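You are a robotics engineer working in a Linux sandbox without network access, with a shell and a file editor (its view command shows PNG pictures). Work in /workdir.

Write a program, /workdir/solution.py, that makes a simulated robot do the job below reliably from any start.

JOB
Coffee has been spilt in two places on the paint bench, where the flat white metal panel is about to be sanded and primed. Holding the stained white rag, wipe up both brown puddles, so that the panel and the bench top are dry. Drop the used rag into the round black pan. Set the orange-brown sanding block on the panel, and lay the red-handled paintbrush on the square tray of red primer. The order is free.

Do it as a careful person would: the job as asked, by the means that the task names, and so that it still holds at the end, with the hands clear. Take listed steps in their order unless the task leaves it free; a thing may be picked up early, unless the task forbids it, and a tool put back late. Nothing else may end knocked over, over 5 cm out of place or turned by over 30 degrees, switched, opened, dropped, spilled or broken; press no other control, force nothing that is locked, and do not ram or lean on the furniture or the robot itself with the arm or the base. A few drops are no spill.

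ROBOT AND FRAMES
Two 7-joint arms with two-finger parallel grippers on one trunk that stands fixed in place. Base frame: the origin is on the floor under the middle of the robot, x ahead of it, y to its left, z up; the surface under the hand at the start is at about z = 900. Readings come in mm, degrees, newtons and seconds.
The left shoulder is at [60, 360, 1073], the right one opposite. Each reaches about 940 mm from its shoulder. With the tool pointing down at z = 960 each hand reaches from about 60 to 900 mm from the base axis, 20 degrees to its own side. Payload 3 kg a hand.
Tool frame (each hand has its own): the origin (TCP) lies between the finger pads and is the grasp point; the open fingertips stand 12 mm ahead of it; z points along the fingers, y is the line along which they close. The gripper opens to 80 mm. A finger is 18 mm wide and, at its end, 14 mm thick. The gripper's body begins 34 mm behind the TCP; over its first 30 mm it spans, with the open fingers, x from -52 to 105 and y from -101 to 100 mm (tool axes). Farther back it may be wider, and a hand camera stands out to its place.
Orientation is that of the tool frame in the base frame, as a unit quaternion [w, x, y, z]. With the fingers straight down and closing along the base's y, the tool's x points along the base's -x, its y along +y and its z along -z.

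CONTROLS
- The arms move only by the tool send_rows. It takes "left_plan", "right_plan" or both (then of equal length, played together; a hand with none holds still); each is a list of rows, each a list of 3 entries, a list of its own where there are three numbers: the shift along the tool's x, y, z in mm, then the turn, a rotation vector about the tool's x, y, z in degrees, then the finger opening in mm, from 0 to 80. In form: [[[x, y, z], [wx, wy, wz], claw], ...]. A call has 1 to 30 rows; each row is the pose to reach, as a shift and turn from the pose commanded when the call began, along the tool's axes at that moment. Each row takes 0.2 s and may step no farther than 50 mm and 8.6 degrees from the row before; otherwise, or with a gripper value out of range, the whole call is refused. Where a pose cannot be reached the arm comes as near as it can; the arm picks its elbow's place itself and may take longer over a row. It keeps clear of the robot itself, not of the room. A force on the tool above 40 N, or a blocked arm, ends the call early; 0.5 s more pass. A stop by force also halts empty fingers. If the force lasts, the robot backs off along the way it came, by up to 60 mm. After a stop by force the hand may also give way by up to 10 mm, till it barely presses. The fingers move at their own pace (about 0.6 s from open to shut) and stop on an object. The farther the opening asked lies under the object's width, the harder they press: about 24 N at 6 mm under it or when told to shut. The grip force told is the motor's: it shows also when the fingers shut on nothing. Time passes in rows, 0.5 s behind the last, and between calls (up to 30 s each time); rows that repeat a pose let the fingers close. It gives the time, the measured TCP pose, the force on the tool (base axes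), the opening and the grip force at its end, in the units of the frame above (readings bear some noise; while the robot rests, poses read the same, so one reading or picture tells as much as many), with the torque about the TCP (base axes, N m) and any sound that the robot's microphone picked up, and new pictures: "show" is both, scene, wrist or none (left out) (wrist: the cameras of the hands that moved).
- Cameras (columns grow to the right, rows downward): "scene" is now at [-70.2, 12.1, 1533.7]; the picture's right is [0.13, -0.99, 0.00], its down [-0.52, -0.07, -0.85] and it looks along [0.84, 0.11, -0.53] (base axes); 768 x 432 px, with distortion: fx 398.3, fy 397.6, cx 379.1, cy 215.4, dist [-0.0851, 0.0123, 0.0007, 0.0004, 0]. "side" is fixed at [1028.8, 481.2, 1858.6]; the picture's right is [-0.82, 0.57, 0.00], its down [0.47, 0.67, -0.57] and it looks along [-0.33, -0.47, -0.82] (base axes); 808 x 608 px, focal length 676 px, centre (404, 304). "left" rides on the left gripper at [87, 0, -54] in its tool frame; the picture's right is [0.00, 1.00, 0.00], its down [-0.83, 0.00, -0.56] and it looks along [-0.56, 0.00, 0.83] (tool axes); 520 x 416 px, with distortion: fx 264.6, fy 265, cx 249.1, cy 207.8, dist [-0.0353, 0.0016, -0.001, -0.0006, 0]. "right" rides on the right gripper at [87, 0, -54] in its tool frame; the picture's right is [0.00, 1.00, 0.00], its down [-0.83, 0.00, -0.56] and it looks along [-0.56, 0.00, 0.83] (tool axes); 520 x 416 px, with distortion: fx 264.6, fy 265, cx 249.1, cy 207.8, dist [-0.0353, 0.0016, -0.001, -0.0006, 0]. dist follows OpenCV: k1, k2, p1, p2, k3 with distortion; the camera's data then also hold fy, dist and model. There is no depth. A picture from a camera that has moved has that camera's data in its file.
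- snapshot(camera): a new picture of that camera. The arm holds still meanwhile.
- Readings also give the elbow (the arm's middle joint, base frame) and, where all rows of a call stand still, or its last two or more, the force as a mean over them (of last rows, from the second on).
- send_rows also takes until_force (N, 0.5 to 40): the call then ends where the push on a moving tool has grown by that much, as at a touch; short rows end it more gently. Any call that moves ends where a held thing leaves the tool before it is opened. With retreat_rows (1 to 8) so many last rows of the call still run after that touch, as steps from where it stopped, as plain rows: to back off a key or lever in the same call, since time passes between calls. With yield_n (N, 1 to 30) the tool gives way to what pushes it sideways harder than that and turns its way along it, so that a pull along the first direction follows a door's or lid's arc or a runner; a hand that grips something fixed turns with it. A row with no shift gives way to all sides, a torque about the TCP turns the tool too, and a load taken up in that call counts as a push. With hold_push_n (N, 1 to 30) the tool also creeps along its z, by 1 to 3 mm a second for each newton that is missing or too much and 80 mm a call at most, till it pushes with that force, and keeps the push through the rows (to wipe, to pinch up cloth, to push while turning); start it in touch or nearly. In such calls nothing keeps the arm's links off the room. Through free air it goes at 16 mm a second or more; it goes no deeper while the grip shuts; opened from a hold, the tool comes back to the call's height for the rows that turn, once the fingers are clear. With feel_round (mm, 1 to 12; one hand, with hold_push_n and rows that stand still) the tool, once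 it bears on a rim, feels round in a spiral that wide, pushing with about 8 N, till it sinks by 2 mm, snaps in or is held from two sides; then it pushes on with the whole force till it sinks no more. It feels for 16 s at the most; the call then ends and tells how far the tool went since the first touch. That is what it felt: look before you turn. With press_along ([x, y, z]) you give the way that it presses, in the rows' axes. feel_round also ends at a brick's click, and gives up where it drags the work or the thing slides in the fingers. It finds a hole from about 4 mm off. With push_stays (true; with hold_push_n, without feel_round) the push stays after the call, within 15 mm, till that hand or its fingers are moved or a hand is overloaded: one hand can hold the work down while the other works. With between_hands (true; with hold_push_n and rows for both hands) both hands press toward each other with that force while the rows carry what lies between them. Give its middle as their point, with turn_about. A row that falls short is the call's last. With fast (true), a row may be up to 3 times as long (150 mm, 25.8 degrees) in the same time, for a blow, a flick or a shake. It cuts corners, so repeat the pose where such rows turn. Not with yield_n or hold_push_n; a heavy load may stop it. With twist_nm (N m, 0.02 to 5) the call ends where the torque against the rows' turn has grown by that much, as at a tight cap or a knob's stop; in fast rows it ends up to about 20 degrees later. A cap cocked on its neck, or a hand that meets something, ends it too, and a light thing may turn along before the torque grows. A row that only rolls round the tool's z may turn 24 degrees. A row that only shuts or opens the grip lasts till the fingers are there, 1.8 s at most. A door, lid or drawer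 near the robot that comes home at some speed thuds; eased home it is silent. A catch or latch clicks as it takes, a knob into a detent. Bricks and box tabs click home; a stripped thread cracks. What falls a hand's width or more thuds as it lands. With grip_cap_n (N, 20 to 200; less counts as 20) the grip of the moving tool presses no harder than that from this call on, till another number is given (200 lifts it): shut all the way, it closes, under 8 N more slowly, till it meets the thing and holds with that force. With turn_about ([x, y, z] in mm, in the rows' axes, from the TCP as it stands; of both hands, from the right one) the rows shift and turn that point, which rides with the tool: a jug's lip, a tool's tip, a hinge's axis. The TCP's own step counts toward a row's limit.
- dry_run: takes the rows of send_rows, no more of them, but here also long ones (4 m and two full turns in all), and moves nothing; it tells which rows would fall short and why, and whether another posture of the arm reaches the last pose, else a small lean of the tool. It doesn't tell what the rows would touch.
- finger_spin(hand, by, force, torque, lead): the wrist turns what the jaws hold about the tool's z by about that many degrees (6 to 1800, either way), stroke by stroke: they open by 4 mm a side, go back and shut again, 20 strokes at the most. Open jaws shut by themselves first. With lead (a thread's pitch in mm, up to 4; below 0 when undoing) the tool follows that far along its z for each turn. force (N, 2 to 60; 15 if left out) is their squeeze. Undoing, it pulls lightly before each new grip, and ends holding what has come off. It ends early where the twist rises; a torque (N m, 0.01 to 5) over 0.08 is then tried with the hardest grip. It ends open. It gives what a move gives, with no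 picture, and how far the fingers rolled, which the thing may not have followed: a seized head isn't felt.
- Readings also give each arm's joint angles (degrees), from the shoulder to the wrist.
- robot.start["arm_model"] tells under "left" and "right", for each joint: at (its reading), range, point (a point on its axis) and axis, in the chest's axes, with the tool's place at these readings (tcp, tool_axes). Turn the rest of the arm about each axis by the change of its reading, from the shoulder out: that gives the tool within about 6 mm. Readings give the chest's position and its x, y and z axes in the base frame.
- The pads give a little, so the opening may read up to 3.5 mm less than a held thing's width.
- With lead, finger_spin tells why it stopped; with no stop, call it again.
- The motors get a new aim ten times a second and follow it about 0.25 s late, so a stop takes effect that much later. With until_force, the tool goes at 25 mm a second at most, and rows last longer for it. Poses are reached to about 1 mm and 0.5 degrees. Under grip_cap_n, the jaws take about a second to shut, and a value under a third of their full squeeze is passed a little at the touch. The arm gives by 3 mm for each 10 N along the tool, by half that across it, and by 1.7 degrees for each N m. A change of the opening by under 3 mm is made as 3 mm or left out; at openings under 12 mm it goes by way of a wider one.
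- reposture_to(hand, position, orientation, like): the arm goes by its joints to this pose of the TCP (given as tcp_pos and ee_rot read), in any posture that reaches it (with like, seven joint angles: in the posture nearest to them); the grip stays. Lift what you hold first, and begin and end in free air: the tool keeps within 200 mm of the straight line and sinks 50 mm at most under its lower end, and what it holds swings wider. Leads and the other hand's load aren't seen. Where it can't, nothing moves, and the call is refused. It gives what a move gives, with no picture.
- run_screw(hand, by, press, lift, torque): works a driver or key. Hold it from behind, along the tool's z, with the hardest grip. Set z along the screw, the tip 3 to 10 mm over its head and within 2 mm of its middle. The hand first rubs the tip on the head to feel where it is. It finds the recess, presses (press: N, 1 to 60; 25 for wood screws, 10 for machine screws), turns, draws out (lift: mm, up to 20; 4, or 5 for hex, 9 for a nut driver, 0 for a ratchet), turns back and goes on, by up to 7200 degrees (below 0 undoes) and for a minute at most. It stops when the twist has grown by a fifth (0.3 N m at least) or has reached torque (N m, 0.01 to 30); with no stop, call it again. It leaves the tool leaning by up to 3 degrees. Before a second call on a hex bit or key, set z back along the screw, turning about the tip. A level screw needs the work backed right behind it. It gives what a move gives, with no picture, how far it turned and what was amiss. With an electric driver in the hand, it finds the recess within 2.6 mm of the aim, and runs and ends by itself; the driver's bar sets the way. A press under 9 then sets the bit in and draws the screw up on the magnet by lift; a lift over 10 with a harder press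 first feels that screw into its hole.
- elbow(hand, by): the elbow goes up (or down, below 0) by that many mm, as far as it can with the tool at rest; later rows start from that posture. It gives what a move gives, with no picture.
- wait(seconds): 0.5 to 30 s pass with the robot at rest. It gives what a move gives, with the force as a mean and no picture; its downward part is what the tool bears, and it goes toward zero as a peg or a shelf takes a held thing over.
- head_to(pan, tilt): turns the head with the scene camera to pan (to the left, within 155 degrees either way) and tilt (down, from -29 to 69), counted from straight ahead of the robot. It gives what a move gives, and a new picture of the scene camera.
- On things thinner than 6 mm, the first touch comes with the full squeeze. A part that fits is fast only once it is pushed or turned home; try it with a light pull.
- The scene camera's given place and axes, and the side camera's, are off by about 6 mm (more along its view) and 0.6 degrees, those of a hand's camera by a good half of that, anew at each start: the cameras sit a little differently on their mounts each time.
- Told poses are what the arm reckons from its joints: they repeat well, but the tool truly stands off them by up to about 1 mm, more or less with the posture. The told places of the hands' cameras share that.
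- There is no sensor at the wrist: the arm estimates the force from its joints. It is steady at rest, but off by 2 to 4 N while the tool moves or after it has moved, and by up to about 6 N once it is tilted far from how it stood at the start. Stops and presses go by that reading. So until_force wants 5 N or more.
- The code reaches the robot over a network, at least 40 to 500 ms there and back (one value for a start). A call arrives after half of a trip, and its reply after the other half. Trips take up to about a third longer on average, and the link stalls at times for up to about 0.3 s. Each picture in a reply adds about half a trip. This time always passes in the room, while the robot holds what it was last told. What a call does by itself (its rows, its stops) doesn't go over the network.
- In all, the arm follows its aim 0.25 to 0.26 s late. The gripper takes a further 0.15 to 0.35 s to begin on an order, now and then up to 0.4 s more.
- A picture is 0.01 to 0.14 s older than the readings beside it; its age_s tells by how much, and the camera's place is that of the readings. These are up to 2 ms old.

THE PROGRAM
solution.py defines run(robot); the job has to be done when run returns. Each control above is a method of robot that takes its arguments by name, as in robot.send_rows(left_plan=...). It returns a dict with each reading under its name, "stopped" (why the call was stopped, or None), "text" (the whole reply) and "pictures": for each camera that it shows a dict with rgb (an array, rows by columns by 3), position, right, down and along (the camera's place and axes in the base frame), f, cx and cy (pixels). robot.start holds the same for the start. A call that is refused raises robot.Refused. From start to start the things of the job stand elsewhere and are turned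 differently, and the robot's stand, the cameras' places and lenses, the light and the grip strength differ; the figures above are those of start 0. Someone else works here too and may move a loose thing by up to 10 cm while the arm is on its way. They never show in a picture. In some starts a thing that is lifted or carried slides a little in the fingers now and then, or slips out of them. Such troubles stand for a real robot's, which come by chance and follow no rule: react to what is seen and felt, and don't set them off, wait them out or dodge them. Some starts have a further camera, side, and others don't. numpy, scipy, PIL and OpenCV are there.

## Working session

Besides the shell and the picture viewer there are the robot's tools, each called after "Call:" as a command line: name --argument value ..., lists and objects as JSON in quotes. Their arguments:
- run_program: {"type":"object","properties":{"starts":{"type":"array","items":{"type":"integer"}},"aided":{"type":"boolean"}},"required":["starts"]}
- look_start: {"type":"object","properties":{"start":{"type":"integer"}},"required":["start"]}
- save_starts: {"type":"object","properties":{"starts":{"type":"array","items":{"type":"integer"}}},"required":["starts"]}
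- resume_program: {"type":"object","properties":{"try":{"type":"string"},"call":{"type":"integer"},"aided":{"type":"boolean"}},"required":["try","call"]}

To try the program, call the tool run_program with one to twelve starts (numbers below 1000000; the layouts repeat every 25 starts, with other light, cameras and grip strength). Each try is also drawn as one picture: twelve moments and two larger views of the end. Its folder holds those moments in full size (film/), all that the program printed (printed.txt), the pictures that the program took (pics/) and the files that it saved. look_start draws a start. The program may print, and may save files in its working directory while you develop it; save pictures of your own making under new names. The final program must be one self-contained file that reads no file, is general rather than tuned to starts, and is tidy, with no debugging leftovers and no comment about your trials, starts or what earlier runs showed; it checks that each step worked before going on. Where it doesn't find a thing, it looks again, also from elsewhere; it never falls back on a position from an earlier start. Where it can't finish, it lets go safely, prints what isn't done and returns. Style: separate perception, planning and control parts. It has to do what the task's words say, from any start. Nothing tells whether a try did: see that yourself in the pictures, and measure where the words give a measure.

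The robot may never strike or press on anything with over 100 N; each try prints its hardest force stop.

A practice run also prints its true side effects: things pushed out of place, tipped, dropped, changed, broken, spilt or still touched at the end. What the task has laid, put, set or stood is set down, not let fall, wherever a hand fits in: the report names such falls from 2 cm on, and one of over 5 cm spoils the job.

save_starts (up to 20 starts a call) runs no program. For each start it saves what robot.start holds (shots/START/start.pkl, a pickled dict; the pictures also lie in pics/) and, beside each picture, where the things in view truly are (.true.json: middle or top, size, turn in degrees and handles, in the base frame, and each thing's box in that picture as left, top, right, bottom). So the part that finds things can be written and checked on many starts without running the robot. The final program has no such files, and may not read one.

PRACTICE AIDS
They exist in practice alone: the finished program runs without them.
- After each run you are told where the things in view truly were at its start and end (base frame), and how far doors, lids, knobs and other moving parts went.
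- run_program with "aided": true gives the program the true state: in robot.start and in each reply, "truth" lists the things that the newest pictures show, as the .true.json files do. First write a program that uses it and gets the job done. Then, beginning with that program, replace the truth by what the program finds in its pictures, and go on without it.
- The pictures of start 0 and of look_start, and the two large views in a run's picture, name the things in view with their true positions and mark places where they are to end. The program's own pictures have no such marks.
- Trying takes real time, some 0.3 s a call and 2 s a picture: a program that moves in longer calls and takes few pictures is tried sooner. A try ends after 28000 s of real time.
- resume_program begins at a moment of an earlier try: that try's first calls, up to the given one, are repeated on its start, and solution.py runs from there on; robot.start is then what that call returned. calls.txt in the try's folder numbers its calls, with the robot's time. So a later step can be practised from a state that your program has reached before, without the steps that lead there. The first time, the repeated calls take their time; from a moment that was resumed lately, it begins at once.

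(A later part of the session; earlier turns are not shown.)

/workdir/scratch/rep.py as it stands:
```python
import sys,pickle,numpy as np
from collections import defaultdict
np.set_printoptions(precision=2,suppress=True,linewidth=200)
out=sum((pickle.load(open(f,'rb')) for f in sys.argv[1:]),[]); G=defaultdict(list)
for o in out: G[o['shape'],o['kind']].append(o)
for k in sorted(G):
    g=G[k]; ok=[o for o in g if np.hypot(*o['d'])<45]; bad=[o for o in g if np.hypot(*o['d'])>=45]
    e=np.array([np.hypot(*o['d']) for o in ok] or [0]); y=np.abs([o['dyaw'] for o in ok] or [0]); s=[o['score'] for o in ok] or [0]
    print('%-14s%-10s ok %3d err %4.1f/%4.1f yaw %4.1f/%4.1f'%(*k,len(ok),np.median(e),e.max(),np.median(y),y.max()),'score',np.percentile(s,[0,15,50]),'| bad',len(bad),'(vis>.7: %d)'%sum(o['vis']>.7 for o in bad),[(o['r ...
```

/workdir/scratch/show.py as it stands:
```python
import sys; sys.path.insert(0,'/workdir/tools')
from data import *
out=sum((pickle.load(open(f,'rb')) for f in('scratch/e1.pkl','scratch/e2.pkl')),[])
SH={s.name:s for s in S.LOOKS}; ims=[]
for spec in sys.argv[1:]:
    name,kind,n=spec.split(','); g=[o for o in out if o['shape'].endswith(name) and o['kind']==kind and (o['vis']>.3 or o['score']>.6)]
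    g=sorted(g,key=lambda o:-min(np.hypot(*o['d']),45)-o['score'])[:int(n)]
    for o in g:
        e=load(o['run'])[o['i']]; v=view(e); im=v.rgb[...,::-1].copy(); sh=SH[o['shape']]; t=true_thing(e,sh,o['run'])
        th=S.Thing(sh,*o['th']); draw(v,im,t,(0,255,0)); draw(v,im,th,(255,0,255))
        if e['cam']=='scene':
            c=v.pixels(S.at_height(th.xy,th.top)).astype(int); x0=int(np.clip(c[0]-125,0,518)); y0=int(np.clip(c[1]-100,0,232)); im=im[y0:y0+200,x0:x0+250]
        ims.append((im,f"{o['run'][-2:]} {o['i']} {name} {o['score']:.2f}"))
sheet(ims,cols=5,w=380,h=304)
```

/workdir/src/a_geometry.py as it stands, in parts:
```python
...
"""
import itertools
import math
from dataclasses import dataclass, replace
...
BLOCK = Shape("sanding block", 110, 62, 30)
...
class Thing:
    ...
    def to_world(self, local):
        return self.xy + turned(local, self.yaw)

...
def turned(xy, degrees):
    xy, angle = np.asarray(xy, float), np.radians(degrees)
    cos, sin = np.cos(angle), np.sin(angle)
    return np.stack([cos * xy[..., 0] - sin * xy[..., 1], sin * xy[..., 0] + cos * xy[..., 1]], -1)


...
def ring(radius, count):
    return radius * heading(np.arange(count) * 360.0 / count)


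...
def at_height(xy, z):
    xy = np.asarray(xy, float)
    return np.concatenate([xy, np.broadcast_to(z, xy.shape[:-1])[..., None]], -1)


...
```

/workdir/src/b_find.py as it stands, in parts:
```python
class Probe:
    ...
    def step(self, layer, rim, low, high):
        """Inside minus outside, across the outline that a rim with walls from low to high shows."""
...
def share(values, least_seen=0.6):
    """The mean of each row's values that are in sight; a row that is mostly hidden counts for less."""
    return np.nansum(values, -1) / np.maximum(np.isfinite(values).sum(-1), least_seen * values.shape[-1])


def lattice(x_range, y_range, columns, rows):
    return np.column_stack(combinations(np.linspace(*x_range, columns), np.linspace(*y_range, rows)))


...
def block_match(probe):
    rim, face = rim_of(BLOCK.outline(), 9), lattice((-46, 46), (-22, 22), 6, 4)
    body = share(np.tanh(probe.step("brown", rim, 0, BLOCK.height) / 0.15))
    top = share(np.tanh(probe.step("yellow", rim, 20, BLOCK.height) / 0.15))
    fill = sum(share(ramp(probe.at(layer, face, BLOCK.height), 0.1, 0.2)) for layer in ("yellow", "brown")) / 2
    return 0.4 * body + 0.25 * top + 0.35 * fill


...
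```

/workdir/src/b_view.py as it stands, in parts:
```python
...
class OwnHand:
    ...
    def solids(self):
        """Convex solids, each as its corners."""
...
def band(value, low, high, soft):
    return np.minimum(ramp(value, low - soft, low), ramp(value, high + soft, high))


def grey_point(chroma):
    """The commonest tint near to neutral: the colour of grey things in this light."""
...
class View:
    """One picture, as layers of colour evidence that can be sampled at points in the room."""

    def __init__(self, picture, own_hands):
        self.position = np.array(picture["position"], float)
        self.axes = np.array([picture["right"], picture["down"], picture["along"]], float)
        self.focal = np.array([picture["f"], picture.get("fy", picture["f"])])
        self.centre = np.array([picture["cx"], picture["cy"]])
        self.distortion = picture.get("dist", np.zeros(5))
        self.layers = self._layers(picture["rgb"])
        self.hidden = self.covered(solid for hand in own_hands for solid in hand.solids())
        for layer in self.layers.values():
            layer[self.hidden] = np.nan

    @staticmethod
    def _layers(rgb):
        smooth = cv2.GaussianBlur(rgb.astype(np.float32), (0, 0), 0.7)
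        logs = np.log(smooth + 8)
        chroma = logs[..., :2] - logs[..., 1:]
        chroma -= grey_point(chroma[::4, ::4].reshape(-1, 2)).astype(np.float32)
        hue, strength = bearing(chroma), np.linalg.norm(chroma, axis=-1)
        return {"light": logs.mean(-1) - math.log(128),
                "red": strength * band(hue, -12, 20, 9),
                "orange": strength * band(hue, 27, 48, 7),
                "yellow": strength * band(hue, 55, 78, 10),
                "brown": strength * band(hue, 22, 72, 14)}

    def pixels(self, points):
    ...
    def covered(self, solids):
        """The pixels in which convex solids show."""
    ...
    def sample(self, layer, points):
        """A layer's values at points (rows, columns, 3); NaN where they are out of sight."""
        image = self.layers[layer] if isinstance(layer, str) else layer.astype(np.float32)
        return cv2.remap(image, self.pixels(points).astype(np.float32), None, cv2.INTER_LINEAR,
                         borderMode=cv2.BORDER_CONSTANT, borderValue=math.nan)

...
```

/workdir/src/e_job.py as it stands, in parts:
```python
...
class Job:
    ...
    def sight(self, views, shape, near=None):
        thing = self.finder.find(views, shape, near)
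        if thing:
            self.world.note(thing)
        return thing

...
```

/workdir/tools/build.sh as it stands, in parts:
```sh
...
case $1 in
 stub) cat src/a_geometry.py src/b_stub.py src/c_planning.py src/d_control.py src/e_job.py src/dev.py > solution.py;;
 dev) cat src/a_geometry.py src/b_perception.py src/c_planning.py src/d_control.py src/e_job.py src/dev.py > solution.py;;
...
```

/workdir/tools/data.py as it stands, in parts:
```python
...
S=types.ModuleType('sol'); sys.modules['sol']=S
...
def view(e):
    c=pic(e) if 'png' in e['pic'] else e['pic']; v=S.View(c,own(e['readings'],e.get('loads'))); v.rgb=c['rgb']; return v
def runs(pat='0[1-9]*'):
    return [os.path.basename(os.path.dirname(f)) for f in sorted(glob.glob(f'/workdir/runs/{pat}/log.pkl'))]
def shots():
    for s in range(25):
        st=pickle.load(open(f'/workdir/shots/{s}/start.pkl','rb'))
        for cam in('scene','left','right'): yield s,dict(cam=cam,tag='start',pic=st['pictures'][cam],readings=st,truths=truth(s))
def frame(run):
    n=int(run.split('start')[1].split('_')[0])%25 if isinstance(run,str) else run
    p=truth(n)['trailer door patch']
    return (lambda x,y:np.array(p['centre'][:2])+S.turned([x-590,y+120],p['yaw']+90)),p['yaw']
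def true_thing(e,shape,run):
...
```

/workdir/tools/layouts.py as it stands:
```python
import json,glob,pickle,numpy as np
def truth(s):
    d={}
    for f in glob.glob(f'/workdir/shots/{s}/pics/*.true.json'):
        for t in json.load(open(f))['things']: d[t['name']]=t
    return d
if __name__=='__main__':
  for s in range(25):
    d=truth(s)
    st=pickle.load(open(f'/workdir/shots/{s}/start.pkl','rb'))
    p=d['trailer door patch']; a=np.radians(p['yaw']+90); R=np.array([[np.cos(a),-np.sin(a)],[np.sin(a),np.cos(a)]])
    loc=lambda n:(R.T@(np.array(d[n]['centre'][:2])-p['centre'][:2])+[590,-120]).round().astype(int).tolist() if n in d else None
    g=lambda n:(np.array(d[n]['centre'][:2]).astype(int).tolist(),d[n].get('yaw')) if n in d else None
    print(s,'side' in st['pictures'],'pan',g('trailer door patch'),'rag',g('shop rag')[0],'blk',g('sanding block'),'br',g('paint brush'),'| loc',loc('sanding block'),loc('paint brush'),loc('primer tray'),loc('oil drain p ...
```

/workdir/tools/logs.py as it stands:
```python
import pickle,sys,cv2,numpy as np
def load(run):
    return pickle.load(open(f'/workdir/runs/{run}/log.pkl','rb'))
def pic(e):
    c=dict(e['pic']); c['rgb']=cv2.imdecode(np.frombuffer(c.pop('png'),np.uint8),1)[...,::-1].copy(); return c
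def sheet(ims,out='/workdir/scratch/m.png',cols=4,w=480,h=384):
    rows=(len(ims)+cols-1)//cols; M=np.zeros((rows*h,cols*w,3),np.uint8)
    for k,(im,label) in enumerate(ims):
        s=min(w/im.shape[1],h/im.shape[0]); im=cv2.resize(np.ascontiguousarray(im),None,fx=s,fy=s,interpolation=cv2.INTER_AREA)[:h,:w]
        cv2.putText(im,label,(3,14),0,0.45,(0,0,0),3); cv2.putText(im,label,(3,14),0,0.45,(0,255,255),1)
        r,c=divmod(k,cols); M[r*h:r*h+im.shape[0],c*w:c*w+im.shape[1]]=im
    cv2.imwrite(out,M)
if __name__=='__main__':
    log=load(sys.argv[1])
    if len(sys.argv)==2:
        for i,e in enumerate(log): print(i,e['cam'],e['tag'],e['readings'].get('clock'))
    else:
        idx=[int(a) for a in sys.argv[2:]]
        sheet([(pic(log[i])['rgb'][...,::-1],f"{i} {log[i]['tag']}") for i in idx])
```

```bash
cd /workdir; export OMP_NUM_THREADS=1; python - <<'EOF'
import re
p='src/b_view.py'; s=open(p).read()
s=s.replace('''    """One picture, as layers of colour evidence that can be sampled at points in the room."""

''','''    """One picture, as layers of colour evidence that can be sampled at points in the room."""
    SHADOW_TINT = np.array([6, 0, 2.5], np.float32)

''')
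s=s.replace('''        self.hidden = self.covered(solid for hand in own_hands for solid in hand.solids())
        for layer in self.layers.values():
            layer[self.hidden] = np.nan

    @staticmethod
    def _layers(rgb):
        smooth = cv2.GaussianBlur(rgb.astype(np.float32), (0, 0), 0.7)
        logs = np.log(smooth + 8)
''','''        self.layers = self.without(self.covered(solid for hand in own_hands for solid in hand.solids())).layers

    def _layers(self, rgb):
        smooth = cv2.GaussianBlur(rgb.astype(np.float32), (0, 0), 0.7)
        logs = np.log(smooth - self.SHADOW_TINT + 10)
''')
s=s.replace('''                "brown": strength * band(hue, 22, 72, 14)}
''','''                "brown": strength * band(hue, 26, 72, 10),
                "warm": strength * band(hue, 12, 66, 10)}

    def without(self, mask):
        """The same view with some pixels out of sight."""
        rest = copy.copy(self)
        rest.layers = {name: np.where(mask, np.float32(np.nan), layer) for name, layer in self.layers.items()}
        return rest
''')
open(p,'w').write(s)
p='src/a_geometry.py'; s=open(p).read()
s=s.replace('import itertools\n','import copy\nimport itertools\n')
open(p,'w').write(s)
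EOF
cat > scratch/hue.py <<'EOF'
import sys; sys.path.insert(0,'/workdir/tools')
from data import *
from collections import defaultdict
np.set_printoptions(precision=2,suppress=True,linewidth=200)
G=defaultdict(list)
def chroma(rgb):
    smooth = cv2.GaussianBlur(rgb.astype(np.float32), (0, 0), 0.7)
    logs = np.log(smooth - S.View.SHADOW_TINT + 10); c = logs[..., :2] - logs[..., 1:]
    c -= S.grey_point(c[::4, ::4].reshape(-1, 2)).astype(np.float32); return c
def items():
    for s,e in shots(): yield s,e
    for run in runs():
        for e in load(run):
            if e['cam']!='side' and ('survey' in e['tag'] or 'locate' in e['tag'] and 'is_done' not in e['tag']): yield run,e
for run,e in items():
    v=view(e); c=chroma(v.rgb); loc,yaw=frame(run)
    P={}
    b=true_thing(e,S.BLOCK,run); br=true_thing(e,S.BRUSH,run); tr=true_thing(e,S.TRAY,run); m=true_thing(e,S.MIXER,run)
    if b:
        P['blocktop']=S.at_height(b.to_world(S.lattice((-30,30),(-10,10),4,3)),b.top)
    if tr: P['tray']=S.at_height(tr.to_world(S.lattice((-30,30),(-20,20),4,3)),tr.top)
    if br: P['handle']=S.at_height(br.to_world(S.lattice((-90,-60),(-3,3),4,3)),br.top)
    P['mixerfront']=S.at_height(np.array([loc(797,y) for y in np.linspace(400,470,12)]),1000.)
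    P['mixertop']=S.at_height(np.array([loc(850,y) for y in np.linspace(400,470,12)]),1160.)
    P['mixerside']=S.at_height(np.array([loc(x,360) for x in np.linspace(850,960,12)]),1030.)
    if e['tag'] in('start','begin/search/survey') or 'rag' in e['tag'] and 'take' in e['tag']:
        P['benchpud']=S.at_height(loc(790,-20)+S.ring(8,12),900.); P['panelpud']=S.at_height(loc(590,-120)+S.ring(8,12),912.)
    P['bench']=S.at_height(loc(790,-20)+S.ring(70,12),900.)
    for k,p in P.items():
        if k=='mixerside' and S.turned(v.position[:2]-loc(900,360),-(yaw+90))[1]>-50: continue
        if np.isfinite(v.sample('light',p[None])).all():
            a,b_=[np.median(v.sample(c[...,i],p[None])) for i in(0,1)]
            G[k,e['cam']=='scene'].append((np.degrees(np.arctan2(b_,a)),np.hypot(a,b_),np.median(v.sample('light',p[None]))))
for k in sorted(G):
    g=np.array(G[k]); print('%-11s %-5s %3d'%(*k,len(g)),*[np.percentile(g[:,i],[3,15,50,85,97]) for i in range(3)])
EOF
python scratch/hue.py
```

```text
bench       False  70 [-100.12  -79.26   80.15  115.02  135.65] [0.01 0.01 0.03 0.04 0.05] [-0.57 -0.47 -0.15  0.34  0.41]
bench       True   69 [ 56.08  63.3   80.04  97.21 102.33] [0.01 0.02 0.03 0.04 0.06] [-0.54 -0.44 -0.21 -0.13 -0.1 ]
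benchpud    False  74 [26.4  29.6  35.6  45.1  48.77] [0.17 0.2  0.37 0.64 0.68] [-1.08 -0.99 -0.83 -0.56 -0.36]
benchpud    True   67 [24.81 29.63 33.05 36.73 39.35] [0.16 0.19 0.29 0.32 0.36] [-0.94 -0.91 -0.82 -0.72 -0.63]
blocktop    False  91 [55.93 56.77 58.53 60.73 63.09] [0.24 0.29 0.33 0.36 0.4 ] [-0.02  0.11  0.25  0.37  0.44]
blocktop    True   65 [54.18 55.58 57.13 59.05 60.33] [0.26 0.28 0.32 0.36 0.38] [0.08 0.19 0.28 0.35 0.44]
handle      False 100 [-5.8  -0.47  1.54  3.16 12.59] [0.41 0.63 0.83 0.96 1.01] [-0.47 -0.35 -0.14 -0.    0.18]
handle      True   69 [-5.87  0.71  2.81  4.54 10.91] [0.04 0.33 0.78 0.9  0.94] [-0.28 -0.19 -0.14 -0.    0.16]
mixerfront  False  35 [28.07 35.36 39.3  41.62 45.19] [0.06 0.27 0.43 0.48 0.54] [-0.8  -0.6  -0.42 -0.27 -0.16]
mixerfront  True   60 [35.56 37.97 41.52 43.34 45.24] [0.42 0.44 0.48 0.52 0.54] [-0.61 -0.55 -0.41 -0.29 -0.2 ]
mixerside   False  11 [24.69 27.54 31.8  32.72 33.37] [0.21 0.24 0.31 0.36 0.37] [-1.   -0.93 -0.88 -0.79 -0.69]
mixerside   True   63 [28.38 30.24 32.77 34.53 35.51] [0.28 0.31 0.33 0.35 0.38] [-0.93 -0.9  -0.84 -0.77 -0.74]
mixertop    False   3 [45.04 45.28 45.98 47.91 48.57] [0.38 0.38 0.39 0.43 0.44] [-0.08 -0.05  0.04  0.12  0.14]
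mixertop    True   54 [45.19 46.36 47.66 48.92 49.55] [0.41 0.42 0.44 0.46 0.47] [-0.05 -0.03  0.03  0.08  0.14]
panelpud    False  71 [47.52 49.76 55.24 57.13 58.54] [0.47 0.53 0.6  0.67 0.7 ] [-0.71 -0.63 -0.45 -0.35 -0.23]
panelpud    True   67 [47.94 50.42 53.62 55.97 57.18] [0.43 0.48 0.56 0.62 0.63] [-0.6  -0.57 -0.45 -0.37 -0.22]
tray        False 105 [ 6.27 12.77 14.74 16.19 16.78] [0.32 0.6  0.63 0.66 0.68] [-0.56 -0.37 -0.22 -0.06  0.22]
tray        True   69 [14.75 15.5  16.73 17.48 18.35] [0.63 0.66 0.68 0.69 0.7 ] [-0.35 -0.31 -0.25 -0.21 -0.13]
```

```bash
cd /workdir; export OMP_NUM_THREADS=1; python - <<'EOF'
p='src/b_view.py'; s=open(p).read()
a=s.index('                "red": strength'); b=s.index('    def without')
s=s[:a]+'''                "red": strength * band(hue, -12, 19, 8),
                "orange": strength * band(hue, 28, 48, 7),
                "yellow": strength * band(hue, 54, 66, 8),
                "brown": strength * band(hue, 28, 66, 8)}

'''+s[b:]
open(p,'w').write(s)
p='src/b_find.py'; s=open(p).read()
s=s.replace('''    """The mean of each row's values that are in sight; a row that is mostly hidden counts for less."""
    return np.nansum(values, -1) / np.maximum(np.isfinite(values).sum(-1), least_seen * values.shape[-1])
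''','''    """The mean of each row's values that are in sight; a row counts for less the more of it is hidden."""
    seen, count = np.isfinite(values).sum(-1), values.shape[-1]
    return np.nansum(values, -1) / np.maximum(seen + 0.15 * (count - seen), least_seen * count)
''')
s=s.replace('''    body = share(np.tanh(probe.step("brown", rim, 0, BLOCK.height) / 0.15))
    top = share(np.tanh(probe.step("yellow", rim, 20, BLOCK.height) / 0.15))
''','''    body = share(np.tanh(probe.step("brown", rim, 0, BLOCK.height) / 0.15))
    top = share(np.tanh(np.fmax(probe.step("yellow", rim, 20, BLOCK.height) / 0.15,
                                probe.step("light", rim, BLOCK.height, BLOCK.height) / 0.4)))
''')
open(p,'w').write(s)
EOF
(python scratch/ev1.py scratch/e1.pkl PANEL,RAG,PAN,TRAY,CAN & python scratch/ev1.py scratch/e2.pkl BLOCK,BRUSH,MIXER; wait); python scratch/rep.py scratch/e1.pkl scratch/e2.pkl
```

```text
t 39.080100536346436 357
t 49.29638862609863 575
paint can     locate     ok  13 err  6.4/ 9.8 yaw  0.0/ 0.0 score [0.2  0.4  0.44] | bad 19 (vis>.7: 1) [('35', 19, 0.74), ('25', 19, 0.5)]
paint can     scene      ok  37 err 11.5/43.4 yaw  0.0/ 0.0 score [0.68 0.75 0.81] | bad 5 (vis>.7: 0) [('25', 5, 0.63), ('32', 4, 0.63)]
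paint can     wsurvey    ok  12 err  6.9/19.7 yaw  0.0/ 0.0 score [0.76 0.79 0.81] | bad 16 (vis>.7: 1) [('25', 7, 0.72), ('32', 7, 0.7)]
paint mixer   locate     ok  12 err 21.3/38.9 yaw  4.9/89.3 score [0.1  0.16 0.31] | bad 20 (vis>.7: 0) [('25', 19, 0.62), ('32', 19, 0.36)]
paint mixer   scene      ok  28 err 11.6/40.2 yaw 82.4/90.0 score [0.64 0.75 0.85] | bad 14 (vis>.7: 11) [('41', 5, 0.74), ('41', 4, 0.72)]
paint mixer   wsurvey    ok   3 err 16.1/20.0 yaw 85.3/86.8 score [0.72 0.73 0.74] | bad 25 (vis>.7: 0) [('39', 7, 0.41), ('45', 7, 0.41)]
paintbrush    approach   ok  14 err  3.4/ 7.2 yaw  0.5/ 4.1 score [0.83 0.84 0.9 ] | bad 0 (vis>.7: 0) []
paintbrush    locate     ok  14 err  4.9/ 8.5 yaw  0.5/ 4.5 score [0.84 0.85 0.94] | bad 0 (vis>.7: 0) []
paintbrush    locate*    ok   8 err  8.8/38.2 yaw  1.0/ 2.4 score [0.53 0.54 0.59] | bad 6 (vis>.7: 6) [('39', 33, 0.67), ('26', 31, 0.66)]
paintbrush    scene      ok  41 err  9.0/22.9 yaw  0.5/ 1.5 score [0.84 0.87 0.97] | bad 1 (vis>.7: 0) [('32', 5, 0.29)]
paintbrush    wsurvey    ok  18 err  4.9/16.0 yaw  0.6/ 2.9 score [0.66 0.88 0.94] | bad 10 (vis>.7: 0) [('41', 8, 0.68), ('33', 8, 0.65)]
pan           bin_rag    ok  31 err  3.2/ 7.1 yaw  0.0/ 0.0 score [0.68 0.83 0.89] | bad 0 (vis>.7: 0) []
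pan           locate     ok  15 err  4.0/ 5.1 yaw  0.0/ 0.0 score [0.86 0.88 0.91] | bad 0 (vis>.7: 0) []
pan           scene      ok  42 err 10.2/24.0 yaw  0.0/ 0.0 score [0.76 0.81 0.84] | bad 0 (vis>.7: 0) []
pan           wsurvey    ok  16 err  4.6/ 9.2 yaw  0.0/ 0.0 score [0.6  0.82 0.86] | bad 12 (vis>.7: 0) [('30', 7, 0.59), ('36', 7, 0.56)]
panel         locate     ok  19 err  3.2/ 9.2 yaw  0.2/ 0.8 score [0.85 0.86 0.98] | bad 0 (vis>.7: 0) []
panel         locate*    ok  14 err  3.0/ 8.8 yaw  0.2/ 0.8 score [0.75 0.87 0.88] | bad 0 (vis>.7: 0) []
panel         scene      ok  42 err  8.9/27.0 yaw  0.2/ 1.0 score [0.66 0.92 0.97] | bad 0 (vis>.7: 0) []
panel         wet_spots  ok  48 err  4.0/39.6 yaw  0.2/ 2.0 score [0.53 0.72 0.87] | bad 8 (vis>.7: 6) [('33', 12, 0.69), ('28', 14, 0.67)]
panel         wsurvey    ok  24 err  4.8/18.4 yaw  0.4/ 1.2 score [0.83 0.87 0.94] | bad 4 (vis>.7: 3) [('45', 8, 0.6), ('28', 8, 0.6)]
rag           approach   ok  15 err 10.8/42.6 yaw  4.6/ 8.9 score [0.56 0.61 0.76] | bad 0 (vis>.7: 0) []
rag           locate     ok  15 err  9.6/13.2 yaw  5.6/ 6.5 score [0.65 0.7  0.76] | bad 0 (vis>.7: 0) []
rag           scene      ok  33 err 20.4/43.5 yaw  2.3/16.1 score [0.6  0.71 0.74] | bad 9 (vis>.7: 6) [('36', 6, 0.75), ('27', 4, 0.72)]
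rag           wsurvey    ok  18 err  9.7/40.4 yaw  2.0/ 6.3 score [0.62 0.67 0.84] | bad 10 (vis>.7: 0) [('33', 7, 0.58), ('30', 7, 0.58)]
sanding block approach   ok  27 err  3.1/ 7.8 yaw  0.4/ 1.2 score [0.86 0.93 0.97] | bad 0 (vis>.7: 0) []
sanding block locate     ok  31 err  3.6/ 9.5 yaw  0.1/ 1.8 score [0.92 0.94 0.98] | bad 1 (vis>.7: 0) [('28', 31, 0.0)]
sanding block locate*    ok  14 err  3.2/ 9.1 yaw  0.2/ 1.8 score [0.87 0.98 0.98] | bad 0 (vis>.7: 0) []
sanding block scene      ok  41 err 11.2/31.0 yaw  0.8/13.2 score [0.67 0.8  0.87] | bad 1 (vis>.7: 0) [('32', 5, 0.54)]
sanding block wsurvey    ok  20 err  7.6/19.9 yaw  1.3/32.2 score [0.55 0.76 0.84] | bad 8 (vis>.7: 0) [('28', 8, 0.7), ('27', 8, 0.68)]
tray          locate     ok  14 err  2.8/ 8.8 yaw  0.0/ 0.6 score [0.73 0.99 0.99] | bad 0 (vis>.7: 0) []
tray          locate*    ok  14 err  2.6/24.0 yaw  0.6/90.0 score [0.75 0.81 0.87] | bad 0 (vis>.7: 0) []
tray          scene      ok  41 err 10.8/24.9 yaw  0.6/ 1.3 score [0.92 0.94 0.96] | bad 1 (vis>.7: 0) [('32', 5, 0.04)]
tray          wsurvey    ok  24 err  7.0/17.5 yaw  0.6/ 2.5 score [0.85 0.9  0.95] | bad 4 (vis>.7: 0) [('39', 7, 0.56), ('28', 7, 0.56)]
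```

```bash
cd /workdir; export OMP_NUM_THREADS=1; python scratch/show.py mixer,scene,5 'brush,locate*,5' panel,wet_spots,5 rag,scene,5
```

```text
(no output)
```

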